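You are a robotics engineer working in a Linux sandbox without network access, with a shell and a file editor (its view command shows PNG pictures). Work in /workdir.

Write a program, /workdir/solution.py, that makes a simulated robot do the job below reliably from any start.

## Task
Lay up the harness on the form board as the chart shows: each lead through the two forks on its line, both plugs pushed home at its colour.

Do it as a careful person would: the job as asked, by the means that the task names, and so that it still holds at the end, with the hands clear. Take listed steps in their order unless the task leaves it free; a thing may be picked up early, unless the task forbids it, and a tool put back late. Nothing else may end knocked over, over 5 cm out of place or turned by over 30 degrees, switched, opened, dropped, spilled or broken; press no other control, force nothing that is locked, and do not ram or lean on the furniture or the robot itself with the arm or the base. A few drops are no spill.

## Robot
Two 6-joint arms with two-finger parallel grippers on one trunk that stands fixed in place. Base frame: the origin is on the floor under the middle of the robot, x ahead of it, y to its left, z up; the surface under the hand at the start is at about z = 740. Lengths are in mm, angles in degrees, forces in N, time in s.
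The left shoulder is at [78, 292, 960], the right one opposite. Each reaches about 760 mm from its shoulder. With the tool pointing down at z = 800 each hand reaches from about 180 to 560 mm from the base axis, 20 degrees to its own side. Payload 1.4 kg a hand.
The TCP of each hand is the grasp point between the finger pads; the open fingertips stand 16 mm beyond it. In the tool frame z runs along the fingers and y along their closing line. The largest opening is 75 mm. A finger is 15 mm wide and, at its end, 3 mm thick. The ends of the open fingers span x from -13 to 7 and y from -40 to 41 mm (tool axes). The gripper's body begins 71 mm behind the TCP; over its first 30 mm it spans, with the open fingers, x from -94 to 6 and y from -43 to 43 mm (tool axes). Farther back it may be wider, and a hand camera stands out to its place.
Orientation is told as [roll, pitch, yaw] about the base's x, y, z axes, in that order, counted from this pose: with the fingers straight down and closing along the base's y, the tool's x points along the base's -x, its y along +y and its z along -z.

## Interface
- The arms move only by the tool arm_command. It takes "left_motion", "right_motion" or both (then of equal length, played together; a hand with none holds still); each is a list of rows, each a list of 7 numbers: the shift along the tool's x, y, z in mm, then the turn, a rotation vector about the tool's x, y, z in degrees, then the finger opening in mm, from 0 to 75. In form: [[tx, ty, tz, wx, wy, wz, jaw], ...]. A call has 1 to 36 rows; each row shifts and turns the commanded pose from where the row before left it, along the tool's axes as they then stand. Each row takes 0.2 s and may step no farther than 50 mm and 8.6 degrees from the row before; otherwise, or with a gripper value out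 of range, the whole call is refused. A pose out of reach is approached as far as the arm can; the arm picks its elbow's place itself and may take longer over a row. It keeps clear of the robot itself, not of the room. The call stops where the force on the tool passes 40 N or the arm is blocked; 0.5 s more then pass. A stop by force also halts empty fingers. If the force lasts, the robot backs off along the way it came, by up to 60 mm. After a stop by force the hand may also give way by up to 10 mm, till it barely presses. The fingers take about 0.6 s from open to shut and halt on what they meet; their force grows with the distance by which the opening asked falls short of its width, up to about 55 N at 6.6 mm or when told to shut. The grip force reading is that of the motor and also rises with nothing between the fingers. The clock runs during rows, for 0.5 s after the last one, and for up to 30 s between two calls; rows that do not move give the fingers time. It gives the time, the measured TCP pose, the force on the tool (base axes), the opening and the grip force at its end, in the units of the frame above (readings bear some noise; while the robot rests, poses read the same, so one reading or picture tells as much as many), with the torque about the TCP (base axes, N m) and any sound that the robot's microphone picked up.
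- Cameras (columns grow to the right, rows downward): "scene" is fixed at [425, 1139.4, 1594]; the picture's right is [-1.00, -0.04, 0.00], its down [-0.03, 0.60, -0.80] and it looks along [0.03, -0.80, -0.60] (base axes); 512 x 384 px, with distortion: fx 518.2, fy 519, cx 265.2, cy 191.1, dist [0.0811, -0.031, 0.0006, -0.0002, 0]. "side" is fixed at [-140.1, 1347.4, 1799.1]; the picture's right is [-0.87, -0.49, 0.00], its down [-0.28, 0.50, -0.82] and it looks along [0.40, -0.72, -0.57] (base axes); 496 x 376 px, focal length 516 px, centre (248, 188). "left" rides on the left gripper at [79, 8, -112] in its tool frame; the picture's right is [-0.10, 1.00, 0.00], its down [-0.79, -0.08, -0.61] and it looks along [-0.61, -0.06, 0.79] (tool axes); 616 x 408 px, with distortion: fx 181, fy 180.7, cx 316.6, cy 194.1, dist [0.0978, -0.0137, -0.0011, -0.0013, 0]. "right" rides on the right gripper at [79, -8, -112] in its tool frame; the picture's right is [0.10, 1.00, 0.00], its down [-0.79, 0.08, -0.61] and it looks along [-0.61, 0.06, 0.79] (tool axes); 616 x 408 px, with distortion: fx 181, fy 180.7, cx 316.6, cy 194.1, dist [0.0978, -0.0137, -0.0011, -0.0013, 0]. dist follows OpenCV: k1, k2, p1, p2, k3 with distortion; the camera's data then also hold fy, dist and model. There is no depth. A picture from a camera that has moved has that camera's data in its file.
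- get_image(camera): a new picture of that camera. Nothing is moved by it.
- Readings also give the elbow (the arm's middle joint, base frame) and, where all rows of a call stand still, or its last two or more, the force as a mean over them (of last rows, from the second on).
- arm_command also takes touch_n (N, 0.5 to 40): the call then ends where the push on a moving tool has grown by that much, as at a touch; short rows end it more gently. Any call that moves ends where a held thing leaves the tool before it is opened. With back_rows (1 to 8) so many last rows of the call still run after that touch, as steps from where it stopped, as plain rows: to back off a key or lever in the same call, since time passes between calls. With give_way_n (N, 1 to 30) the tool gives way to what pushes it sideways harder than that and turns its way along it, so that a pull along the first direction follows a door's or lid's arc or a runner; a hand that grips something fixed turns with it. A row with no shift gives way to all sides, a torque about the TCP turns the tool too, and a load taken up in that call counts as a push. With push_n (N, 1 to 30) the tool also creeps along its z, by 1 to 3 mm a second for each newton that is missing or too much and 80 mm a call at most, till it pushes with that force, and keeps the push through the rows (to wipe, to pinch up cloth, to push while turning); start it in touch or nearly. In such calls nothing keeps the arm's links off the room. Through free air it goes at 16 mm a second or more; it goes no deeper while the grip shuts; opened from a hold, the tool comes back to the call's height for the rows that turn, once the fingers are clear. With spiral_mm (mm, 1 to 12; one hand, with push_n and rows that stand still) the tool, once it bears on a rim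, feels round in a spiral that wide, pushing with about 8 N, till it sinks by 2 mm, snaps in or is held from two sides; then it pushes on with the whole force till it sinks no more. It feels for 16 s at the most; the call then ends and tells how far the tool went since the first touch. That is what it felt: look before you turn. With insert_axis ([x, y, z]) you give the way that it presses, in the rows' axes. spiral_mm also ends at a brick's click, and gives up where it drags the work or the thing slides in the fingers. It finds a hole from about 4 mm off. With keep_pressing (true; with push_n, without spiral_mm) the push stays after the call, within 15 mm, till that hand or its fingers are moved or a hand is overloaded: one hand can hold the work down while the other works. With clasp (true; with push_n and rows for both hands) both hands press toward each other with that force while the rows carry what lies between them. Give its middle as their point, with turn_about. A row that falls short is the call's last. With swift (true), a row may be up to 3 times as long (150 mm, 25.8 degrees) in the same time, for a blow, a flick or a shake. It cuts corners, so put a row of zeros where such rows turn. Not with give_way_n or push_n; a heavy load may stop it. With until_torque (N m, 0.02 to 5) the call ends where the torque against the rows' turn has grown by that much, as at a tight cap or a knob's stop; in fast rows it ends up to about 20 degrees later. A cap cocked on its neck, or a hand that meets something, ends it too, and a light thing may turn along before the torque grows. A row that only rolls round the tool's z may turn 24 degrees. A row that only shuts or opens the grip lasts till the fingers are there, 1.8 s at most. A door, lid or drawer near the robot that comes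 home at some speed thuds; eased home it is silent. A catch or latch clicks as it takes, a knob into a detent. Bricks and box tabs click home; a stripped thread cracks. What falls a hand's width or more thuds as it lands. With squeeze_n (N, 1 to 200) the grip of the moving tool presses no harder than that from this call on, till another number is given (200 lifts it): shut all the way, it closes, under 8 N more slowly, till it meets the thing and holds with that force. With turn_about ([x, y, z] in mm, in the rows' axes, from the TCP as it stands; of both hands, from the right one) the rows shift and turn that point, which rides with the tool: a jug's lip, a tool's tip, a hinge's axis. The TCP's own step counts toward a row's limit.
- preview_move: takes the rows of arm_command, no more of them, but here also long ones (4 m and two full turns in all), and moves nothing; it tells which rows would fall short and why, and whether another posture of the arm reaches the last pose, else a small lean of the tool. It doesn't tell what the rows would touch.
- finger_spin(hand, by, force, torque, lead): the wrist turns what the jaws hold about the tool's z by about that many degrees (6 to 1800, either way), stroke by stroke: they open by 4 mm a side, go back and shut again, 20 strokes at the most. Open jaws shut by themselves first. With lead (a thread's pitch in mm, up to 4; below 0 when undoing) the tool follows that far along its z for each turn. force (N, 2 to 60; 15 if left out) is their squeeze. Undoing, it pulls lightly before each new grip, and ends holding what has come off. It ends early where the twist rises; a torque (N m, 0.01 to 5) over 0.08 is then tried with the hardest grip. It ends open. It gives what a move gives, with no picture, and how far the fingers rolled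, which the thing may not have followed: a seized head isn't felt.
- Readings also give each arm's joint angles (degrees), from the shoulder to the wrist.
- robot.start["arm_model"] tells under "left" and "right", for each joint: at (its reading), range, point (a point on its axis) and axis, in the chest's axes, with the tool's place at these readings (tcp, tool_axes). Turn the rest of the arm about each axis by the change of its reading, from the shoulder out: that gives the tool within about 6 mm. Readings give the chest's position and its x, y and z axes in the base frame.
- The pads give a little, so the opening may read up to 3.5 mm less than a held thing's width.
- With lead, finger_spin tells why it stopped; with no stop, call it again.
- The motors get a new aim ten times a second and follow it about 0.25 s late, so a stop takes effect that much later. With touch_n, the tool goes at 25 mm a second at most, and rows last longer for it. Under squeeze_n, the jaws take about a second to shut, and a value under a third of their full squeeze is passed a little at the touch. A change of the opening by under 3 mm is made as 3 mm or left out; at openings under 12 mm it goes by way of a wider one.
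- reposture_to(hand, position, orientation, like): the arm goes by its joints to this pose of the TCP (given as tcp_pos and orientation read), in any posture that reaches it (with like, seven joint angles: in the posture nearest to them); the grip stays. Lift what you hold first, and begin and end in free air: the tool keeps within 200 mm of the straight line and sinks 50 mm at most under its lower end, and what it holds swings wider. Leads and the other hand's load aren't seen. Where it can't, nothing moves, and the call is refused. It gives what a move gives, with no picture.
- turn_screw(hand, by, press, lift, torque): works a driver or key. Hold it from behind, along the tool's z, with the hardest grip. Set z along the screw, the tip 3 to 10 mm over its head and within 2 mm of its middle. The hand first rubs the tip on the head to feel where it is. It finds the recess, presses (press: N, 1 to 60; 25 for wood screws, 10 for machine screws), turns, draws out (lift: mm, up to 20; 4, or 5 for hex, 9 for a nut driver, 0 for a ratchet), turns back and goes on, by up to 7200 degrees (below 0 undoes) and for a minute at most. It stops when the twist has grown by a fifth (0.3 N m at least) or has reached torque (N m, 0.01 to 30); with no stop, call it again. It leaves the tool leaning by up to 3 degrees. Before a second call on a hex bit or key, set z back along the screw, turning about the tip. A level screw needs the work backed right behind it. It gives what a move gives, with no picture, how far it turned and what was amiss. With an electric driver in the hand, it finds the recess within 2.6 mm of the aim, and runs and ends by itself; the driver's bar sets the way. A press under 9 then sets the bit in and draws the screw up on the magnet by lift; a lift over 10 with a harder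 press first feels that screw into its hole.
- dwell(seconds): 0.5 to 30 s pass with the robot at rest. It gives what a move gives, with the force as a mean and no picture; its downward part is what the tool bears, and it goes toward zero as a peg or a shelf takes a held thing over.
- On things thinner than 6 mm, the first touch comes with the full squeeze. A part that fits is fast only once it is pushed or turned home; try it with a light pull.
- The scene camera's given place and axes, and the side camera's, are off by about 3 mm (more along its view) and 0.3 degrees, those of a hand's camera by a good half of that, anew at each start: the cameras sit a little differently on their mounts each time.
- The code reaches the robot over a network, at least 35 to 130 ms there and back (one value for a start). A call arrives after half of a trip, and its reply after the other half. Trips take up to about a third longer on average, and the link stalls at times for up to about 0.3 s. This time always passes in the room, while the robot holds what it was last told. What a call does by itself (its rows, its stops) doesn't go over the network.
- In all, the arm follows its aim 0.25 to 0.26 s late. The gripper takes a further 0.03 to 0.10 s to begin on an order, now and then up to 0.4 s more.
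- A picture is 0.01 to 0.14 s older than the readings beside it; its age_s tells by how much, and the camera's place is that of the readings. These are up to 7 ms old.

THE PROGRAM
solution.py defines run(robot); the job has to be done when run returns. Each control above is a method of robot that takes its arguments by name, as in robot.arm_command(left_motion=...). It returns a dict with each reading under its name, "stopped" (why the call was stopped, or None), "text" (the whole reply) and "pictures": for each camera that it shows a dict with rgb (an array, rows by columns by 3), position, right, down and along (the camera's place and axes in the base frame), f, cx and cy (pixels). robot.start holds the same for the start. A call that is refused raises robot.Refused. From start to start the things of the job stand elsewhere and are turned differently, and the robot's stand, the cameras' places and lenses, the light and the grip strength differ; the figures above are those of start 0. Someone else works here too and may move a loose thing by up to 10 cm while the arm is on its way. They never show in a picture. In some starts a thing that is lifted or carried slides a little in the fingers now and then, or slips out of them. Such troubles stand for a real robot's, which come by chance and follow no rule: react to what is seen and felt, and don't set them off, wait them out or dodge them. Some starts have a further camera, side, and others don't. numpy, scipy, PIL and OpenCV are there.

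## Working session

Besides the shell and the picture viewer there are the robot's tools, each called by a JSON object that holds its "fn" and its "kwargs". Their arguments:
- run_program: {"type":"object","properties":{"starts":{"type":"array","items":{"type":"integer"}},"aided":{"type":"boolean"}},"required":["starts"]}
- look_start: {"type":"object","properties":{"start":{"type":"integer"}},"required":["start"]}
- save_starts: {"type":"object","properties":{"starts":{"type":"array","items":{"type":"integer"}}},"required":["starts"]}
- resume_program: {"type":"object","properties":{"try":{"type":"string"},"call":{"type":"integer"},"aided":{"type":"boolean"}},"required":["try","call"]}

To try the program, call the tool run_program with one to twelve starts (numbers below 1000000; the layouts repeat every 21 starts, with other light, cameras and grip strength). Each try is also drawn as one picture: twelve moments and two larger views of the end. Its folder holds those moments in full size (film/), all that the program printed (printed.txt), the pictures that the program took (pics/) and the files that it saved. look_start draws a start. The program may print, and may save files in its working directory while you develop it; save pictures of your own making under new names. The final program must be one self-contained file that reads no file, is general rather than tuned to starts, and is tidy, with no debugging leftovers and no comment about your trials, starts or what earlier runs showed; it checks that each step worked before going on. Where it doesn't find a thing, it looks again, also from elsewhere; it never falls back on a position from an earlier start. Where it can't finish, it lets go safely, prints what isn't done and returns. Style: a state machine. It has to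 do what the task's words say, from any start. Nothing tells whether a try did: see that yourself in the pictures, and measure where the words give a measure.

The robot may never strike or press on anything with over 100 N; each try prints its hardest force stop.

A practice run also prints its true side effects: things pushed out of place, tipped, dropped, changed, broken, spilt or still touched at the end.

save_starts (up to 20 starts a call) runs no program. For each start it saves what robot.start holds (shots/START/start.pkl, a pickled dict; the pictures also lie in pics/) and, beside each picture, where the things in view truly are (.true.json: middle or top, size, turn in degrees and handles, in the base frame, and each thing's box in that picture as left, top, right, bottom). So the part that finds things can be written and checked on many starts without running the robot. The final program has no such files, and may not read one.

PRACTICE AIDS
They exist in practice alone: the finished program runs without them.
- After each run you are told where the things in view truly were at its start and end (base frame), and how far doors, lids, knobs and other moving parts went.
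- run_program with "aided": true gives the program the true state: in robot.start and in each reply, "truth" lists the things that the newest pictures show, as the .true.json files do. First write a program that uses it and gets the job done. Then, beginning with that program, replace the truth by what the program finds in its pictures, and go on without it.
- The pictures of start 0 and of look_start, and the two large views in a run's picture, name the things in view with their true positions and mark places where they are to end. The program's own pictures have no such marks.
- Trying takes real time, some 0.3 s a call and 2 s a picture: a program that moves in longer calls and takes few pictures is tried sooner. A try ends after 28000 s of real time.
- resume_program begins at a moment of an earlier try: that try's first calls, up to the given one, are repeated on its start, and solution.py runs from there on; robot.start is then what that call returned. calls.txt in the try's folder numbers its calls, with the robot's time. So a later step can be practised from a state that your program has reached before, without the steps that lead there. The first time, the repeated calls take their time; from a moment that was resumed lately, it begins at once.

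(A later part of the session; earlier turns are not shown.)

```bash
cd /workdir; cat src/d_*.py src/e_*.py
```

```text
# ---------------------------------------------------------------- the arms

CAMERA_MOUNT = {"left": pose((79.2, 8.1, -112.3), turn((-28.46, -31.37, 91.75))),
                "right": pose((78.6, -8.0, -112.5), turn((-30.59, -27.72, 81.12)))}
# Where fingertips() puts the tips when a camera sits exactly on its mount.
TIPS_SEEN = np.array([6.5, 0.0, 9.0])
# N m for a radian, and the share of a joint's give that its motor doesn't read.
JOINT_STIFFNESS = np.array([73.0, 73.0, 73.0, 9.5, 9.5, 9.5])
JOINT_FLEX = np.array([0.1, 0.1, 0.1, 0.055, 0.055, 0.055])
# How far friction lets each joint trail its command, in degrees.
JOINT_PLAY = np.array([0.16, 0.75, 0.36, 0.25, 0.33, 0.25])


class PoseError:
    """Gaussian-process estimate of the step from a hand's read pose to its true one, learnt from board sightings."""

    def __init__(self, chain):
        self.chain, self.sightings, self.weights = chain, [], None

    def describe(self, read, moment):
        q = self.chain.solve(read)[0]
        jac = self.chain.jacobian(q)
        basis = np.zeros((6, 21))
        basis[3:, :6] = 2.0 * jac[3:]
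        basis[:, 6:12] = 0.3 * jac
        basis[:3, 12:15], basis[3:, 15:18] = 8.0 * np.eye(3), 0.4 * np.eye(3)
        basis[:3, 18:] = 1.5 * read[:3, :3]
        place = np.r_[read[:3, 3], 150 * read[:3, 0], 250 * read[:3, 2]]
        return basis, place, moment

    @staticmethod
    def kernel(first, second):
        (basis_a, place_a, time_a), (basis_b, place_b, time_b) = (map(np.array, zip(*s)) for s in (first, second))
        far = norm(place_a[:, None] - place_b[None])
        smooth = np.exp(-0.5 * (far / 250) ** 2)
        local = np.exp(-far / 60 - np.abs(time_a[:, None] - time_b[None]) / 12)
        return (basis_a.reshape(-1, 21) @ basis_b.reshape(-1, 21).T
                + np.kron(smooth, np.diag([4, 4, 4, 0.5, 0.5, 0.5])) + np.kron(local, np.diag([1, 1, 1, 0.1, 0.1, 0.1])))

    def add(self, read, moment, step, covariance):
        self.sightings.append((self.describe(read, moment), step, covariance))
        if len(self.sightings) > 36:
            places = np.array([s[0][1] for s in self.sightings])
            gaps = norm(places[:, None] - places[None]) + 1e6 * np.tri(len(places))
            del self.sightings[int(gaps[:-6].min(1).argmin())]
        self.known = [s[0] for s in self.sightings]
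        gram = self.kernel(self.known, self.known)
        for i, (_, _, noise) in enumerate(self.sightings):
            gram[6 * i:6 * i + 6, 6 * i:6 * i + 6] += noise + 1e-4 * np.eye(6)
        self.inverse = np.linalg.inv(gram)
        self.weights = self.inverse @ np.concatenate([s[1] for s in self.sightings])

    def predict(self, read, moment, with_spread=False):
        here = [self.describe(read, moment)]
        if self.weights is None:
            step, covariance = np.zeros(6), self.kernel(here, here)
        else:
            link = self.kernel(here, self.known)
            step = link @ self.weights
            covariance = self.kernel(here, here) - link @ self.inverse @ link.T if with_spread else None
        return (step, np.sqrt(np.abs(np.diag(covariance)))) if with_spread else step


class Arm:
    """One arm: what it reads, what it was last told, and where its tool truly is."""

    def __init__(self, side, start):
        joints = start["arm_model"][side]["point"]
        base = np.array(start["chest position"]) + [joints[0][0], joints[0][1], joints[1][2]]
        self.side, self.mount, self.outward = side, CAMERA_MOUNT[side], Y if side == "left" else -Y
        self.chain = Chain(base, 1 if side == "right" else -1)
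        self.error, self.white = PoseError(self.chain), np.zeros(3)
        self.take(start)
        self.command, self.jaw, self.adrift = self.read, WIDEST, True
        self.sag, self.sense = np.zeros(6), np.zeros(6)

    def take(self, reply):
        angles = Rotation.from_euler("xyz", reply[self.side + "_orientation"], degrees=True)
        self.read = pose(reply[self.side + "_tcp_pos"], angles.as_matrix() @ DOWN)
        self.q = np.delete(reply[self.side + "_joint angles"], 2)
        self.force = np.array(reply[self.side + "_contact_force"])  # trace
        self.width, self.time = reply[self.side + "_gripper_width"], reply["time"]

    @property
    def tool(self):
        return nudged(self.read, self.error.predict(self.read, self.time))

    def as_read(self, tool):
        """The pose that the arm reads when its tool truly stands at the given one."""
        return nudged(tool, -self.error.predict(tool, self.time))

    @property
    def aim(self):
        """The commanded joint angles."""
        return self.chain.solve(self.command)[0]

    def command_for(self, angles):
        low, high = (JOINT_RANGE + [0.7, -0.7]).T
        return self.chain.forward(np.clip(angles, np.maximum(low, [-360, -360, FOREARM_ANGLE + 12, -360, 0, -360]), high))

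    def path(self, start, goal, count):
        """Joint angles from one read pose to another: along a straight line, or directly where that is out of reach."""
        step, shares = step_between(start, goal), np.arange(1, count + 1) / count
        q0, q1 = self.chain.solve(start)[0], self.chain.solve(goal)[0]
        poses = [nudged(start, step * share) for share in shares]
        angles = [self.chain.solve(p)[0] for p in poses]
        if np.abs(np.diff([q0] + angles, axis=0)).max() < 20 and all(self.chain.margin(p) > 1 for p in poses):
            return angles
        return [q0 + (q1 - q0) * share for share in shares]

    def course(self, angles):
        """Commands that take the joints through rows of angles, each joint led by its sag and its play."""
        commands, before = [], self.q
        for q in angles:
            moving = np.abs(q - before) > 0.15
            self.sense, before = np.where(moving, np.sign(q - before), self.sense), np.where(moving, q, before)
            commands.append(self.command_for(q + self.sag + JOINT_PLAY * self.sense))
        return commands

    def yield_to(self, force, point):
        """How far the soft joints give (degrees) when a point of the tool presses with a force."""
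        lever = self.chain.jacobian(self.q, apply(self.read, point))[:3] / np.radians(1) / 1000
        return np.degrees(lever.T @ force / JOINT_STIFFNESS)

    def joint_step(self, step, point):
        """The change of the joints that moves a point of the tool by a small step; the sticky shoulder rests."""
        weights = np.array([1, 1, 1, 0.6, 0.6, 0.6])
        jac = self.chain.jacobian(self.q, apply(self.read, point)) * weights[:, None]
        return np.linalg.solve(jac.T @ jac + np.diag([0.02, 1e4, 0.05, 0.02, 0.02, 0.02]), jac.T @ (weights * step))


class Rig:
    """The robot's two arms and its cameras."""

    def __init__(self, robot):
        self.robot = robot
        self.arms = [Arm(side, robot.start) for side in ("left", "right")]
        self.board, self.snapped = None, False
        self.fixed = {name: None for name in ("scene", "side") if name in robot.start["pictures"]}

    def play(self, paths):
        """Sends each arm its list of commanded poses; tells whether all rows ran.

        After a stop, both arms go on from where they have come to rest."""
        length = max(len(p) for p in paths.values())
        stages = [{arm: arm.command for arm in paths}]
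        for i in range(length):
            before = stages[-1]
            steps = {arm: step_between(before[arm], path[min(i, len(path) - 1)]) for arm, path in paths.items()}
            count = int(max(max(norm(s[:3]) / 48, norm(s[3:]) / 8.4) for s in steps.values())) + 1
            stages += [{arm: nudged(before[arm], steps[arm] * (k + 1) / count) for arm in paths} for k in range(count)]
        for first in range(1, len(stages), 36):
            motions = {}
            for arm in paths:
                rows = motions[arm.side + "_motion"] = []
                for stage in stages[first:first + 36]:
                    step = inv(arm.command) @ stage[arm]
                    rows.append([*step[:3, 3].tolist(), *turn_of(step[:3, :3]).tolist(), float(arm.jaw)])
                    arm.command = stage[arm]
            if not self.send(**motions):
                self.send(**{arm.side + "_motion": [[0, 0, 0, 0, 0, 0, float(arm.jaw)]] * 4 for arm in paths})
                for arm in self.arms:
                    arm.command, arm.sag, arm.adrift = arm.read, np.zeros(6), True
                return False
        return True

    def send(self, **motions):
        reply = self.robot.arm_command(**motions)
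        self.snapped |= "snap" in str(reply.get("heard"))
        for arm in self.arms:
            arm.take(reply)
        return not reply["stopped"] and "out of reach" not in reply["text"]

    def reposture(self, arm, angles):
        """Sends an arm by its joints to given angles. That also settles its command, which a stop leaves adrift."""
        command = arm.command_for(angles)
        orientation = Rotation.from_matrix(command[:3, :3] @ DOWN).as_euler("xyz", degrees=True)
        try:
            reply = self.robot.reposture_to(hand=arm.side, position=command[:3, 3].tolist(), orientation=orientation.tolist(),
                                            like=np.insert(angles, 2, 0).tolist())
        except self.robot.Refused as e:
            trace("refused", None, e)
            return
        arm.take(reply)
        arm.adrift = bool(reply["stopped"])
        arm.command, arm.sag = arm.read if arm.adrift else command, np.zeros(6)

    def move(self, *stages, stride=30.0, touching=False):
        """Takes the tools through stages, each a true pose for one arm or both; in free air, notes how they sag."""
        arms = [arm for arm in self.arms if any(arm in stage for stage in stages)]
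        for arm in arms:
            if arm.adrift and not touching:
                self.reposture(arm, arm.chain.solve(arm.read)[0])
        places = {arm: arm.read for arm in arms}
        angles = {arm: [arm.chain.solve(arm.read)[0]] * 2 for arm in arms}
        for stage in stages:
            goals = {**places, **{arm: arm.as_read(tool) for arm, tool in stage.items()}}
            steps = [step_between(places[arm], goals[arm]) for arm in arms]
            count = int(max(max(norm(s[:3]), 4.5 * norm(s[3:])) for s in steps) / stride) + 1
            for arm in arms:
                angles[arm] += arm.path(places[arm], goals[arm], count)
            places = goals
        paths = {}
        for arm in arms:
            rows = np.array(angles[arm] + 2 * angles[arm][-1:])
            paths[arm] = arm.course((rows[:-2] + 2 * rows[1:-1] + rows[2:]) / 4 if stride > 8 else rows[2:-1])
        done = self.play(paths)
        for arm in arms:
            if done and not touching:
                arm.sag = np.clip((arm.sag + arm.aim - arm.q - JOINT_PLAY * arm.sense) / 2, -2, 2)
                arm.adrift |= bool(arm.jaw > 0 and np.abs(arm.sag).max() == 2)
                trace("settle", None, f"{arm.side} sag {arm.sag}")
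        return done

    def travel(self, arm, tool):
        """Brings an empty hand over the fittings to a pose."""
        def raised(t):
            return shifted(t, max(0, self.board[2, 3] + 100 - t[2, 3]) * Z)

        near = norm((tool - arm.tool)[:2, 3]) < 25
        stages = [{arm: tool}] if near else [{arm: raised(arm.tool)}, {arm: raised(tool)}, {arm: tool}]
        return self.move(*stages, stride=20 if near else 40)

    def shift_joints(self, arm, *changes):
        """Turns the joints by small angles in turn, taking up the play of those that change their way."""
        aim, commands = arm.aim, []
        for change in changes:
            sense = np.where(np.abs(change) > 0.07, np.sign(change), arm.sense)
            change, arm.sense = change + 0.85 * JOINT_PLAY * (sense - arm.sense), sense
            rows = max(2, int(np.abs(change).max() / 3) + 1)
            commands += [arm.command_for(aim + change * min(1, (i + 1) / rows)) for i in range(rows + 1)]
            aim = aim + change
        return self.play({arm: commands})

    def set_jaws(self, openings, rows=4):
        for arm, opening in openings.items():
            arm.jaw = opening
        return self.play({arm: [arm.command] * rows for arm in openings})

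    def picture(self, camera, usual_white=np.zeros(3)):
        return View(self.robot.get_image(camera=camera)["pictures"][camera], usual_white)

    def overview(self, name):
        """A picture from a fixed camera, placed as the board has shown it to stand."""
        view = self.picture(name)
        if self.fixed[name] is not None:
            view.camera = self.fixed[name]
        return view

    def shoot(self, arm):
        """A picture from a hand at rest, with the pose and the time that the arm read then."""
        for _ in range(4):
            view, before = self.picture(arm.side, arm.white), arm.read
            view.read = arm.read = view.camera @ inv(CAMERA_MOUNT[arm.side])
            if norm((arm.read - before)[:3, 3]) < 1.5:
                break
            trace("moving", None, (arm.read - before)[:3, 3])
        view.time = arm.time
        view.block_gripper()
        return view

    def place(self, arm, view, loaded=False):
        """Sets a hand's picture right by the board, where that shows; an unloaded arm learns its error from it."""
        step, spread = arm.error.predict(view.read, view.time, True)
        spread = 2 * spread + [1, 1, 1, 0.3, 0.3, 0.3]
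        if loaded:
            flex = arm.chain.jacobian(arm.q) @ (JOINT_FLEX * (arm.q - arm.aim))
            step, spread = step + flex, spread + 0.3 * np.abs(flex)
        frame = inv(self.board) @ nudged(view.read, step)

        def starts():
            if spread[3:].max() < 2.5:
                yield np.zeros(6)
            yield np.r_[0, 0, 0, view.coarse_turn(frame, arm.mount, np.clip(1.5 * spread[3:].max(), 2, 8))]
            yield from (np.r_[shift, 0, 0, 0] for shift in (5 * Y, -5 * Y, 5 * X, -5 * X))

        fits = []
        for start in starts():
            fits.append(view.fit_board(frame, arm.mount, spread, start))
            if fits[-1][2] > 0.7 * fits[-1][3]:
                break
        state, covariance, fitting, shown = max(fits, key=lambda fit: fit[2] - 0.3 * fit[3])
        view.placed = fitting >= 25 and fitting > 0.5 * shown
        view.doubt = np.sqrt(covariance[2, 2]) if view.placed else spread[2] / 2
        view.counts = fitting, shown  # trace
        view.tool = self.board @ nudged(frame, state) if view.placed else nudged(view.read, step)
        if view.placed and not loaded:
            arm.error.add(view.read, view.time, step_between(view.read, view.tool), covariance)
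        view.camera = view.tool @ arm.mount
        return view

    def look(self, arm, loaded=False):
        return self.place(arm, self.shoot(arm), loaded)

    def park(self, *arms):
        """Takes empty hands out of the way, each to its own side."""
        for arm in arms:
            tool = pose(np.array([370, 0, 930]) + 480 * arm.outward, turn(-75 * arm.outward[1] * Z) @ DOWN)
            if not (self.travel(arm, tool) or self.travel(arm, tool)):
                self.reposture(arm, arm.chain.solve(tool)[0])


# ---------------------------------------------------------------- grips, reach and clearance

BOOT_WIDTH, FORK_HEIGHT, FORK_HALF_GAP = 7.0, 55.0, 11.5
OBSTACLES = np.vstack([HOUSINGS, [[(-BOARD_HALF[0], -BOARD_HALF[1], -40), (BOARD_HALF[0], BOARD_HALF[1], 0)]],
                       [[(x - 21, y - 5, 0), (x + 21, y + 5, FORK_HEIGHT)] for x, y in FORKS]])


def hand_spheres(opening):
    """Centres (tool frame) and radii that outline the fingers, the gripper's body, its camera and its motor."""
    spheres = []
    for z in (16, 11, 5, -3, -12, -22, -33, -44, -55, -66):
        thickness = np.interp(-z, (-16, 12, 41, 66), (3, 8.5, 21, 28))
        for x, y in itertools.product(np.linspace(z - 22, FINGER_EDGE, 2 + (16 - z) // 12), (1, 0, -1)):
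            spheres.append((x, y * (opening / 2 + thickness), z, 0))
    spheres += [(x, y, -79, 8) for x in np.linspace(-86, -2, 6) for y in np.linspace(-37, 37, 5)]
    spheres += [(86, 0, -120, 38), (35, 0, -135, 25), (-44, 0, -125, 42)]
    spheres = np.array(spheres, float)
    return spheres[:, :3], spheres[:, 3]


HAND_CENTRES, HAND_RADII = hand_spheres(14)


def boot_grip(roll, tilt):
    """The tool's pose in the plug's frame: fingers shut on the round boot, their straight edge behind the body."""
    lean = np.radians([abs(roll), tilt])
    rotation = turn(roll * Y) @ turn(-tilt * X) @ np.array([[0, 1, 0], [1, 0, 0], [0, 0, -1.0]])
    beyond = (BODY_HALF[2] - 1 - (BOOT_WIDTH / 2 + 3) * np.sin(lean[0])) / np.cos(lean[0]) - 6 * abs(np.sin(lean[1]))
    edge = np.array([0, -BODY_HALF[1] - (BODY_HALF[2] if tilt > 0 else beyond) * abs(np.tan(lean[1])), 0])
    return pose(edge - rotation @ [FINGER_EDGE, 0, FINGERTIP - max(beyond, 3.5)], rotation)


def clearance(chain, board, tool):
    """How far the hand and wrist keep from the board's fittings and the table; the fingertips may come closer."""
    joints = chain.frames(chain.solve(tool)[0])[0]
    centres = apply(inv(board), np.vstack([apply(tool, HAND_CENTRES), joints[3:5], (joints[2] + 2 * joints[3]) / 3]))
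    gaps = np.maximum(OBSTACLES[:, 0] - centres[:, None], centres[:, None] - OBSTACLES[:, 1])
    distance = norm(np.maximum(gaps, 0)) + np.minimum(gaps.max(2), 0)
    lying = centres[:, 2] + BOARD_THICKNESS
    tips = np.r_[HAND_CENTRES[:, 2] > 0, False, False, False]
    on_board = gaps[:, len(HOUSINGS), :2].max(1) < -4
    distance[tips & on_board, len(HOUSINGS)] += 8
    lying[tips] += 8
    return float(np.min(np.minimum(distance.min(1), lying) - np.r_[HAND_RADII, 50, 45, 40]))


def room(arm, board, tool):
    """How comfortably an arm stands at a pose: below 0 where it can't reach or would touch something."""
    reach = arm.chain.margin(arm.as_read(tool)) - 3
    return reach if reach < 0 else min(reach, 4 * (clearance(arm.chain, board, tool) - 1.5))


def plan_grip(arm, board, plug, stops=()):
    """The easiest grip on a lying plug that also serves at the stops (plug poses): its cost and the grip, or None."""
    best, plug = None, shifted(plug, (board[2, 3] + rest_height(apply(inv(board), plug[:3, 3])) + BODY_HALF[2] - plug[2, 3]) * Z)
    rolls, tilts = range(-65, 66, 5), (0, 10, -10) if stops else range(-30, 31, 10)
    if stops:
        serving = [abs(r) for r in rolls if all(room(arm, board, stop @ boot_grip(r, 0)) > 6 for stop in stops)]
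        rolls = [r for r in rolls if abs(r) <= max(20, min(serving, default=40))]
    for cost, roll, tilt in sorted((abs(r) + max(0, abs(r) - 30) + 1.5 * abs(t), r, t) for r in rolls for t in tilts):
        if best and cost >= best[0]:
            break
        grip, rooms = boot_grip(roll, tilt), []
        for place in (plug, shifted(plug, 50 * Z), *stops):
            rooms.append(room(arm, board, place @ grip))
            if rooms[-1] < 0:
                break
        cost += 1.5 * max(0, 10 - min(rooms)) + 1.5 * max(0, 18 - min(rooms[2:], default=18))
        if min(rooms) >= 0 and (not best or cost < best[0]):
            best = cost, grip
    return best


def reaching(arm, point):
    """The most upright pose, with the camera to the outside, that brings a tool to a point with ease."""
    way = point - arm.chain.base
    heading, upright = turn(np.degrees(np.arctan2(way[1], way[0])) * Z), turn(-90 * arm.outward[1] * Z) @ DOWN
    tools = [pose(point, heading @ turn(-lean * Y) @ upright) for lean in range(0, 140, 5)]
    return max(tools, key=lambda tool: min(arm.chain.margin(tool), 14))


def within_reach(arm, point):
    """The point itself, or the nearest one at its height that the arm reaches."""
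    for share in np.arange(1, 0.3, -0.025):
        nearer = point + (arm.chain.base - point) * (1 - share, 1 - share, 0)
        if arm.chain.margin(reaching(arm, nearer)) > 9:
            break
    return nearer


def facing(position, way):
    """A level plug's pose with its nose pointing that way."""
    return pose(position, turn(np.degrees(np.arctan2(-way[0], way[1])) * Z))


def socket_poses(colour):
    """Poses (board frame) of a lead's two plugs when they are home."""
    a, _, b, _ = LINES[colour]
    return (facing([a[0], a[1] - BODY_HALF[1], HOLE_HEIGHT], Y), facing([b[0], b[1] + BODY_HALF[1], HOLE_HEIGHT], -Y))


def laying_poses(colour):
    """Poses (board frame) of a lead's plugs that let it sag into both its forks."""
    first, second = (np.r_[FORKS[i], 0] for i in (0, LINES[colour][1]))
    inward = 4 * np.sign(second[0]) * X
    way = unit(second - first - 2 * inward)
    a = first + inward - 95 * way
    return facing(a + 42 * Z, -way), facing(a + (LEAD_LENGTH[colour] - 10) * way + 52 * Z, way)
```

```bash
cd /workdir; cat src/f_*.py src/g_*.py
```

```text
# ---------------------------------------------------------------- finding the board and the plugs

TABLE_HEIGHT = 740.0


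def plan_grid(x_range, y_range, z, cell):
    xs, ys = np.arange(*x_range, cell), np.arange(*y_range, cell)
    return np.stack(np.broadcast_arrays(xs[:, None], ys[None], z), -1).astype(float)


def find_board(view):
    """The board's pose as a view shows it; None where it doesn't show."""
    cell, half = 4.0, (65, 95)
    grid = plan_grid((100, 1000), (-800, 800), TABLE_HEIGHT + BOARD_THICKNESS, cell)
    pixels = view.project(grid)
    plan = np.where(view.open_at(pixels), np.minimum(sample(view.maps["white"], pixels), 0.8), 0.3).astype(np.float32)
    local = plan_grid(*[(-h * cell, (h + 0.5) * cell) for h in half], 0, cell)
    guesses = []
    for yaw in range(-24, 25, 3):
        beyond = (np.abs(local @ turn(yaw * Z))[..., :2] - BOARD_HALF).max(-1)
        inside, outside = (beyond < 0) & (beyond > -30), (beyond > 0) & (beyond < 24)
        pattern = (inside / inside.sum() - outside / outside.sum()).astype(np.float32)
        scores = cv2.matchTemplate(plan, pattern, cv2.TM_CCORR)
        for i, j in np.argwhere(scores >= cv2.dilate(scores, np.ones((9, 9), np.uint8))):
            guesses.append((scores[i, j], pose(grid[i + half[0], j + half[1]], turn(yaw * Z))))
    best, board = 0.4, None
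    for _, guess in sorted(guesses, key=lambda g: -g[0])[:6]:
        for along in (0, -25, 25, -50, 50, -75, 75):
            start = guess @ pose(along * Y)
            state, _, fitting, shown = view.fit_board(np.eye(4), inv(start) @ view.camera, (12, 12, 5, 0.3, 0.3, 2),
                                                      spans=(5, 4, 3, 2.5, 2))
            if fitting >= 100 and fitting > best * shown:
                best, board = fitting / shown, start @ inv(nudged(np.eye(4), state))
        if best > 0.5:
            break
    trace("board", None, round(best, 2))
    return board


def rest_height(points):
    """Height of the surface (board frame) under points: the board or the table."""
    return np.where(np.all(np.abs(points[..., :2]) < BOARD_HALF, -1), 0.0, -BOARD_THICKNESS)


def plug_probes():
    """Points in a lying plug's frame that should show its colour, and points around it that should not."""
    inside = [(x, y, z) for x in (-7, 0, 7) for y in (-11, -4, 4, 11) for z in (-3, 6)]
    inside += [(x, y, 1) for x in (-4, 4) for y in (17, 23)] * 3 + [(0, y, -3) for y in (-28, -34, -40)]
    outside = [(x, y, 0) for x in (-17, 17) for y in (-12, -4, 4, 12)] + [(x, 32, 0) for x in (-6, 0, 6)]
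    outside += [(x, y, 0) for x in (-1, 1) for x, y in ((13 * x, 23), (9 * x, -21), (9 * x, -27))] + [(0, -19, 0)] * 2
    return np.array(inside, float), np.array(outside, float)


PROBES_INSIDE, PROBES_OUTSIDE = plug_probes()


def plug_worth(view, colour, places, turns):
    """Up to 1, how much more of a colour shows inside a plug than round it, for each of its places and turns."""
    worth = 0
    for probes, sign in ((PROBES_INSIDE, 1), (PROBES_OUTSIDE, -1)):
        pixels = view.project(places[:, None, None] + np.einsum("tij,pj->tpi", turns, probes))
        seen = view.open_at(pixels, 0)
        worth = worth + sign * np.sum(seen * sample(view.purity(colour), pixels), -1) / np.maximum(seen.sum(-1), 0.7 * len(probes))
    return worth


def find_plugs(view, board, colour):
    """Plugs of a colour that lie on the table or the board: pairs of a worth up to 1 and a pose, best first."""
    cell = 2.5
    grid = plan_grid((-230, 380), (-700, 700), 0, cell)
    grid[..., 2] = rest_height(grid) + BODY_HALF[2]
    pixels = view.project(apply(board, grid))
    plan = sample(view.purity(colour), pixels) * view.open_at(pixels, 1)
    bulk, around = cv2.blur(plan, (7, 7)), cv2.blur(plan, (33, 33))
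    peaks = (bulk > 0.5) & (around < 0.45) & (bulk + 1e-3 >= cv2.dilate(bulk, np.ones((9, 9), np.uint8)))
    count, _, _, middles = cv2.connectedComponentsWithStats(cv2.dilate(peaks.astype(np.uint8), np.ones((3, 3), np.uint8)))
    eye, found = apply(inv(board), view.camera[:3, 3]), []
    turns = np.array([turn(yaw * Z) for yaw in range(0, 360, 10)])
    shifts = plan_grid((-12, 13), (-12, 13), 0, 3).reshape(-1, 3)
    ring = 42 * turns[::2, :, 0] - BODY_HALF[2] * Z
    for j, i in np.round(middles[1:count]).astype(int):
        middle = grid[i, j]
        if ray_hits_boxes(middle, (eye - middle)[None], HOUSINGS + [[2.0], [-2.0]], 1)[0]:
            continue
        on_paper = np.mean(sample(view.maps["white"], view.project(apply(board, middle + ring))) > 0.45) > 0.4
        if on_paper and np.any(np.abs(middle[:2]) > BOARD_HALF + 25):
            continue
        worth = plug_worth(view, colour, apply(board, middle + shifts), board[:3, :3] @ turns)
        s, t = np.unravel_index(worth.argmax(), worth.shape)
        place = middle + shifts[s]
        place[2] = rest_height(place) + BODY_HALF[2]
        found.append((float(worth[s, t]), board @ pose(place, turns[t])))
    kept = []
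    for worth, plug in sorted(found, key=lambda f: -f[0]):
        if worth > 0.4 and all(norm(plug[:3, 3] - other[:3, 3]) > 30 for _, other in kept):
            kept.append((worth, plug))
    return kept


def refind_plug(view, board, colour, guess, reach):
    """The lying plug that a close view shows within reach of a guess, or None.

    Its outline fits nearly as well end for end, so where its colour shows counts too."""
    def fitted(start):
        plug, share = view.fit_plug(board, colour, start, (5, 5, 0.5 + 1.5 * view.doubt, 1, 1, 8))
        return share + plug_worth(view, colour, plug[None, :3, 3], plug[None, :3, :3])[0, 0], share, plug

    fits, rough = [fitted(guess)], []
    if fits[0][1] < 0.88:
        rough = [found for found in find_plugs(view, board, colour) if norm((found[1] - guess)[:3, 3]) < reach][:3]
        fits += [fitted(start) for _, plug in rough for start in (plug, plug @ END_FOR_END)]
    fits.append(fitted(fits[0][2] @ END_FOR_END))
    _, view.share, plug = max(fits, key=lambda fit: fit[0])
    return plug if view.share > 0.55 else next((plug for worth, plug in rough if worth > 0.85), None)


def likeliest_plugs(sightings, known, length):
    """The loose plugs of a lead that several views agree on best, beside its known plugs; None while in doubt."""
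    votes = []
    for _, plug in sorted(itertools.chain(*sightings), key=lambda f: -f[0]):
        others = known + [p for _, p in votes]
        if all(norm(plug[:3, 3] - other[:3, 3]) > 30 for other in others):
            near = [max((w for w, p in found if norm(p[:3, 3] - plug[:3, 3]) < 22), default=0) for found in sightings]
            votes.append((sum(max(0, worth - 0.5) for worth in near), plug))
    choices = []
    for chosen in itertools.combinations([vote for vote in votes if vote[0] > 0.25], 2 - len(known)):
        a, b = known + [plug for _, plug in chosen]
        if norm(a[:3, 3] - b[:3, 3]) < length + 35:
            choices.append((sum(vote for vote, _ in chosen), [plug for _, plug in chosen]))
    return max(choices, key=lambda choice: choice[0])[1] if choices else None


def pointing_away(plug, other, length):
    """A plug's pose, turned end for end if it points at its fellow although the lead between them lies straight."""
    way = (plug - other)[:3, 3]
    return plug @ END_FOR_END if norm(way) > 0.9 * length and unit(way) @ plug[:3, 1] < -0.3 else plug


def misses_fork(views, board, colour, fork):
    """Whether several views agree that a lead passes a fork elsewhere than between its prongs."""
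    places = plan_grid((-70, 71), (2, 80), 0, 2.0)[..., [0, 2, 1]].reshape(-1, 3)
    ways = unit([(x, 1, z) for x in (-1.2, -0.8, -0.4, 0, 0.4, 0.8, 1.2) for z in (-0.4, 0, 0.4)])
    worth = 0
    for side in (-1, 1):
        points = apply(board, np.r_[fork, 0] + places[:, None, None] + side * ways[:, None] * np.arange(0, 16, 4.0)[:, None])
        total, count = 0, 0
        for view in views:
            pixels = view.project(points)
            seen = view.open_at(pixels)
            total, count = total + np.sum(seen * sample(view.purity(colour), pixels), -1), count + np.sum(seen, -1)
        worth = worth + (total / np.maximum(count, 10)).max(1) / 2
    inside = (np.abs(places[:, 0]) < FORK_HALF_GAP) & (places[:, 2] < FORK_HEIGHT - 10)
    trace("fork", None, colour[0], *[f"{worth[m].max():.2f}@{places[m][worth[m].argmax(), 0]:.0f},{places[m][worth[m].argmax(), 2]:.0f}" for m in (inside, ~inside)])
    return worth[~inside].max() > max(0.5, worth[inside].max() + 0.05)


def best_way(worth):
    """The row, for each column, of the unbroken way across a map that gathers the most worth."""
    totals = [worth[:, 0]]
    for column in worth.T[1:]:
        before = np.pad(totals[-1], 1, constant_values=-np.inf)
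        totals.append(column + np.max([before[:-2] - 0.1, before[1:-1], before[2:] - 0.1], 0))
    rows = [int(totals[-1].argmax())]
    for total in totals[-2::-1]:
        near = np.clip(rows[-1] + np.array([0, -1, 1]), 0, len(total) - 1)
        rows.append(near[np.argmax(total[near] - (0, 0.1, 0.1))])
    return np.array(rows[::-1])


def trace_leads(views, board):
    """Follows the loose leads across the table.

    Gives their colours in the order in which they come free (those in front first, upper before lower),
    and the colours of those that run into the chart's fold and out of it again."""
    cell = 1.5
    grid = plan_grid((-230, 300), (-560, 560), 3 - BOARD_THICKNESS, cell)
    points, nearest = apply(board, grid), np.where(np.all(np.abs(grid[..., :2]) < BOARD_HALF + 5, -1), 0, 450.0)
    plans, white, dark = np.zeros((len(COLOURS), *nearest.shape)), np.zeros(nearest.shape), np.zeros(nearest.shape)
    for view in views:
        pixels, far = view.project(points), norm(points - view.camera[:3, 3])
        better, close = view.open_at(pixels) & (far < nearest), view.open_at(pixels) & (far < 350)
        plans[:, better] = [sample(view.purity(colour), pixels[better]) for colour in COLOURS]
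        nearest[better] = far[better]
        rgb = sample(view.rgb, pixels)
        bright = rgb.min(2) > np.maximum(0.42, 0.75 * rgb.max(2))
        white, dark = white + (close & bright), dark + (close & ~bright)
    paper = ((white > dark) & (grid[..., 0] > BOARD_HALF[0] + 45)).astype(np.uint8)
    for operation, size in ((cv2.MORPH_OPEN, 3), (cv2.MORPH_CLOSE, 15)):
        paper = cv2.morphologyEx(paper, operation, np.ones((size, size), np.uint8))
    ranks, caught = {}, set()
    for colour, own in zip(COLOURS, plans):
        others = np.clip(2 * (plans.sum(0) - own) - 1, 0, 1)
        way = best_way(own - others), np.arange(own.shape[1])
        depth = own[way] @ grid[way][:, 0] / (own[way].sum() + 1)
        ranks[colour] = depth > 0, round(others[way].sum()), depth
        bare = cell * np.cumsum(own[way] * (1 - paper[way]))
        hidden = cell * np.sum(paper[way] * (bare > 30) * (bare < bare[-1] - 30))
        trace("rank", None, colour, round(bare[-1]), round(others[way].sum(), 1), hidden)
        if hidden > 5:
            caught.add(colour)
    return sorted(COLOURS, key=ranks.get), caught


# ---------------------------------------------------------------- handling one plug

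LOOSE, HELD, HOME, SEATED = "lying loose", "held", "home and held", "in its socket and let go"
# How far a plug may be off its guess, along and about its own axes.
GRIPPED_SPREAD, HELD_SPREAD = (2, 3, 0.7, 2, 3, 6), (0.5, 1.5, 0.25, 4, 1, 3)
SLID_SPREAD, SEATED_SPREAD = (1.5, 5, 1.5, 14, 10, 6), (0.7, 5, 0.3, 1.5, 0.7, 4)
WIDE_SPANS = (14, 11, 8, 6, 4, 3, 2.5, 2.5)
# How deep the nose is when it has reached the latch, and the widest gap that shows beside a plug that is home.
AT_LATCH, HOME_GAP = 4.5, 1.7
TOUCH_FORCE, FEED_FORCES, HOME_FORCES = 2.0, (7, 9, 11, 13), (28, 33, 38, 43)


class End:
    """One end of a lead with the hand that works it."""

    def __init__(self, rig, colour, index):
        self.rig, self.colour, self.index, self.arm = rig, colour, index, rig.arms[index]
        self.socket = rig.board @ socket_poses(colour)[index]
        self.mouth, self.stops = self.socket @ pose(BODY_HALF[1] * Y), (self.socket, self.before_socket(18))
        self.state, self.lying, self.hold, self.berth = LOOSE, None, None, None
        self.grip, self.square, self.misses = None, False, 0

    def before_socket(self, gap):
        return self.socket @ pose([0, -NOSE_LENGTH - gap, 0])

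    def tool_for(self, plug):
        return plug @ inv(self.hold)

    def eased(self, plug, most=60):
        """The tool's pose that carries the plug there, rolled about the lead no more than reach and room ask for."""
        tools = {roll: self.tool_for(plug @ pose(rotation=turn(roll * Y))) for roll in range(-most, most + 1, 5)}
        return tools[max(tools, key=lambda roll: min(room(self.arm, self.rig.board, tools[roll]), 12) - 0.1 * abs(roll))]

    @property
    def plug(self):
        return self.lying if self.state == LOOSE else self.arm.tool @ self.hold if self.state == HELD else self.socket

    def rest_level(self):
        board = self.rig.board
        lying = board[2, 3] + rest_height(apply(inv(board), self.lying[:3, 3])) + BODY_HALF[2]
        return lying if self.state == LOOSE else self.socket[2, 3]

    def sight(self, reach=150):
        """Finds the lying plug anew, within reach of where it was; tells whether it is there."""
        view = self.rig.look(self.arm)
        plug = refind_plug(view, self.rig.board, self.colour, self.lying, reach)
        trace("sight", self, view, self.lying if plug is None else plug, view.share, view.doubt)
        if plug is not None:
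            plug = self.arm.tool @ inv(view.tool) @ plug
        self.lying = None if plug is None else facing(plug[:3, 3], plug[:3, 1])
        return plug is not None

    def plan(self):
        """The cost of the best grip on the lying plug, that grip, and whether it is square: fit for the socket too."""
        for stops in (self.stops, ()):
            plan = plan_grip(self.arm, self.rig.board, self.lying, stops)
            if plan:
                return *plan, bool(stops)
        return np.inf, None, False

    def pick(self, grip, square):
        """Takes the plug by its boot; tells whether the hand holds it. Breaks off if the plug has moved.

        The fingers come down behind the plug's body and close up to it. Where the hand leans, the lower one leads,
        so that the upper can't ride onto the body, and slides along the table till it is under the boot."""
        rig, arm, planned = self.rig, self.arm, self.lying
        slant, outward = abs(grip[0, 2]), np.sign(grip[0, 2]) * X
        askew = pose(BOOT, turn(-11 * grip[0, 2] * Z)) @ pose(-BOOT)
        short, under, ahead = -9 * slant ** 2, max(0, 10 * slant - 4), 5 + 4 * slant
        press = -4 - 6 * slant - 14 * max(0, slant - 0.5) if self.state == LOOSE else 0

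        def tool(forth, out, height):
            return {arm: self.lying @ pose(forth * Y + out * outward + height * Z) @ askew @ grip}

        def way_to(forth, out):
            return (tool(forth, out, 0)[arm] - arm.tool)[:3, 3] * (1, 1, 0)

        arm.jaw = 17
        for height in (70, 20)[int(norm((arm.tool - tool(-7, short, 40)[arm])[:3, 3]) < 40):]:
            if not (rig.travel(arm, tool(-7, short, height)[arm]) and self.sight()):
                return False
            change = step_between(planned, self.lying)
            if norm(change[:3]) > 25 or abs(change[5]) > 12:
                return False
        for _ in range(3):
            if norm(way_to(-7, short)) > 2 and not rig.move(tool(-7, short, 15), stride=6):
                return False
        if norm(way_to(-7, short)) > 6 or not rig.move(tool(-7, short, 2), stride=5):
            return False
        trace("low", self, step_between(tool(-7, short, 2)[arm], arm.tool)[:3] @ self.lying[:3, :3])
        arm.jaw = 12.5
        shifts = way_to(-7, short / 4) + slant * Z, (ahead + 6) * self.lying[:3, 1]
        rig.shift_joints(arm, *[arm.joint_step(np.r_[shift, 0, 0, 0], FINGERTIP * Z) for shift in shifts])
        rig.move(tool(ahead, short / 4, press), tool(ahead, under, press - 4 * slant), stride=2.5, touching=True)
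        rig.set_jaws({arm: 0})
        self.lying = self.lying @ askew
        if self.measure_grip(grip, slant) and (self.sits_square() or not square):
            self.state, self.grip, self.square = HELD, grip, square
        else:
            self.let_go()
        return self.state == HELD

    def measure_grip(self, grip, slant):
        """Finds how the plug sits in the fingers that have just shut; tells whether they hold its boot."""
        view = self.rig.look(self.arm, loaded=True)
        shift = apply(view.tool @ inv(grip), BOOT) - apply(self.lying, BOOT)
        guess = shifted(self.lying, np.r_[shift[:2], 0.5 + self.rest_level() - self.lying[2, 3]])
        spread = GRIPPED_SPREAD + np.array([0, 0, view.doubt, 4 * slant, 10 * slant, 0])
        plug, share = view.fit_plug(self.rig.board, self.colour, guess, spread, BOOT, WIDE_SPANS)
        self.hold = inv(view.tool) @ plug
        trace("shut", self, view, plug, share, self.arm.force)
        return share > 0.5 and self.holds_boot() and (self.misses > 0 or self.arm.width > 5.5)

    def holds_boot(self):
        """Whether the fingers are on the boot, and not on the thinner lead behind it."""
        return 4.5 < self.arm.width < 8.5 and apply(self.hold, BOOT)[2] < FINGERTIP + 1

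    def sits_square(self):
        """Whether the fingers hold the whole boot, well inside their tips."""
        boot = apply(self.hold, BOOT)
        return self.arm.width > 6.1 and boot[0] < 5.5 and boot[2] < FINGERTIP - 1.5

    def follow(self, view):
        """Follows the plug's slipping in the fingers; tells whether it is still there."""
        guess, board = view.tool @ self.hold, self.rig.board
        plug, share = view.fit_plug(board, self.colour, guess, HELD_SPREAD, BOOT)
        if share < 0.7:
            slid, better = view.fit_plug(board, self.colour, guess, SLID_SPREAD, BOOT, WIDE_SPANS)
            if better > share + 0.15:
                plug, share = slid, better
        if share > 0.55:
            self.hold = inv(view.tool) @ plug
        self.share = share  # trace
        return share > 0.3 and self.arm.width > 1.5

    def check_hold(self):
        view = self.rig.look(self.arm)
        if not self.follow(view):
            self.state, self.lying = LOOSE, None
        self.square = self.square and self.sits_square()
        trace("hold", self, view, view.tool @ self.hold, self.share)
        return self.state == HELD

    def let_go(self):
        """Opens the fingers a little and draws them up and away from the plug."""
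        self.rig.set_jaws({self.arm: 16})
        tool = self.arm.tool
        clear = shifted(tool, -14 * tool[:3, 2] - 3 * tool[:3, 0] + 4 * Z)
        self.rig.move({self.arm: clear}, {self.arm: shifted(clear, 35 * Z)}, stride=12, touching=True)

    def watch(self, loaded=True):
        """Notes where the nose's tip and the boot stand from the socket's mouth, and how deep the nose is in it.

        A picture tells least along its line of sight; so the depth is read where that line meets the socket's axis."""
        view = self.rig.look(self.arm, loaded)
        self.follow(view)
        self.nose, self.boot = apply(inv(self.mouth) @ view.tool @ self.hold, [NOSE_TIP, BOOT])
        sight = self.nose - apply(inv(self.mouth), view.camera[:3, 3])
        self.unsure = unit(sight * (1, 0, 1))
        nearest = self.nose - sight * (self.nose @ self.unsure) / (sight @ self.unsure)
        in_line = self.holds_boot() and norm(nearest[::2]) < 1.7 and -10 < self.nose @ self.unsure < 8
        self.depth = nearest[1] if in_line else -np.inf
        trace("nose", self, view, view.tool @ self.hold, self.share, self.nose, max(self.depth, -9.9), self.boot, apply(self.hold, BOOT), self.arm.width)

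    def sits_home(self):
        """Looks from above, and in doubt once more from elsewhere, whether the plug sits all the way in its socket."""
        for shift in (45 * Z, 55 * Z + 20 * self.arm.outward):
            self.rig.travel(self.arm, shifted(self.socket @ self.grip, shift))
            view = self.rig.look(self.arm)
            plug, share = view.fit_plug(self.rig.board, self.colour, self.socket, SEATED_SPREAD, BODY_HALF[1] * Y)
            gap = -apply(inv(self.mouth) @ plug, BODY_HALF * [(-1, 1, 0), (1, 1, 0)])[:, 1].min()
            trace("seated", self, view, plug, share, gap)
            if share > 0.55 and gap < HOME_GAP:
                return True
        return False

    def change(self, shift=(0, 0, 0), force=0.0, roll=0.0):
        """The change of the joints that shifts the nose (socket's axes), adds to its push and rolls it."""
        arm, axes, nose = self.arm, self.socket[:3, :3], apply(self.hold, NOSE_TIP)
        return arm.joint_step(np.r_[axes @ shift, roll * axes[:, 1]], nose) + arm.yield_to(force * axes[:, 1], nose)

    def work(self, *changes, loaded=True):
        done = self.rig.shift_joints(self.arm, *changes)
        self.watch(loaded)
        return done and self.holds_boot()

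    def caught(self):
        """Whether the nose has sunk into the mouth. One that rests well below it would seem just as deep."""
        return self.depth >= AT_LATCH or self.depth + self.nose[1] > 1.6 and self.nose @ self.unsure < 5

    def find_mouth(self):
        """Sets the nose lightly on the socket's face and sweeps it, along the line of sight, till its chamfer catches."""
        self.rig.move({self.arm: self.tool_for(self.before_socket(8))}, stride=6)
        self.watch(loaded=False)
        for _ in range(3):
            if norm(self.nose[::2]) > 2.5 or self.nose[1] < -9:
                self.work(self.change(-self.nose - 5 * Y), loaded=False)
        for count in range(8):
            along = self.nose @ self.unsure
            aside, way = self.nose * (1, 0, 1) - along * self.unsure, -1 if along > 2.5 else 1
            start, end = -way * max(4, abs(along)), way * min(7 + count, 10)
            changes = [self.change((start - along) * self.unsure - aside),
                       self.change((max(0, -self.nose[1]) + (count > 0)) * Y, TOUCH_FORCE * (count == 0))]
            if norm(aside) < 3.5:
                changes += [self.change((end - start) / 3 * self.unsure)] * 3 + [self.change((2 * way - end) * self.unsure)]
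            trace("sweep", self)
            if not self.work(*changes):
                return False
            if self.caught():
                return True
        return False

    def feed(self):
        """Keeps the boot in line and rolls the caught nose to and fro till it slides in up to the latch."""
        for count, more in enumerate(np.diff([TOUCH_FORCE, *FEED_FORCES])):
            if self.depth >= AT_LATCH or not self.caught():
                break
            roll = 5 + 2 * count
            trace("work", self)
            self.work(self.change(1.5 * Y - self.boot * (1, 0, 1), more),
                      *[self.change(roll=share * roll) for share in (1, -2, 1)])
        return self.depth >= AT_LATCH

    def push_home(self):
        """Gives the fed plug short, ever firmer pushes; tells whether it has snapped home."""
        arm = self.arm
        for force in HOME_FORCES:
            rest, push = arm.q + arm.sag + self.change(6 * Y - self.boot * (1, 0, 1)), self.change(force=1)
            forces = [*np.arange(12, force, 5), force, force, force, *np.arange(force - 6, 2, -6), 2, 2]
            self.rig.play({arm: [arm.command_for(rest + f * push) for f in forces]})
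            trace("push", self, force, "snap" * self.rig.snapped or "-", self.arm.force)
            self.watch()
            if self.rig.snapped or self.depth < AT_LATCH:
                break
        return self.rig.snapped

    def withdraw(self):
        """Takes the push off the plug and draws it straight back till it is clear of the socket."""
        self.work(self.arm.q + self.arm.sag - self.arm.aim, self.change(-(max(self.nose[1], 0) + 12) * Y))
        for _ in range(8):
            if self.nose[1] > -5 and self.holds_boot():
                self.work(self.change(-4 * Y, -2), *[self.change(roll=roll) for roll in (3, -6, 3)])
        return self.nose[1] <= -5

    def unplug(self):
        """Draws a plug that is home, and still in the fingers, out of its socket."""
        self.state = HELD
        self.watch()
        self.withdraw()

    def take_back(self):
        """Grips a plug that was left in its socket again and draws it out. One that isn't there counts as loose."""
        for _ in range(3):
            self.lying = self.socket
            if self.pick(self.grip, True):
                self.unplug()
            elif self.lying is None:
                self.state = LOOSE
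            if self.state != SEATED:
                break

    def insert(self):
        """Takes the plug from before its socket home, or back again; tells whether it is home."""
        self.rig.snapped = False
        if self.find_mouth() and self.feed() and self.push_home():
            self.state = HOME
        else:
            self.withdraw()
        return self.state == HOME
```

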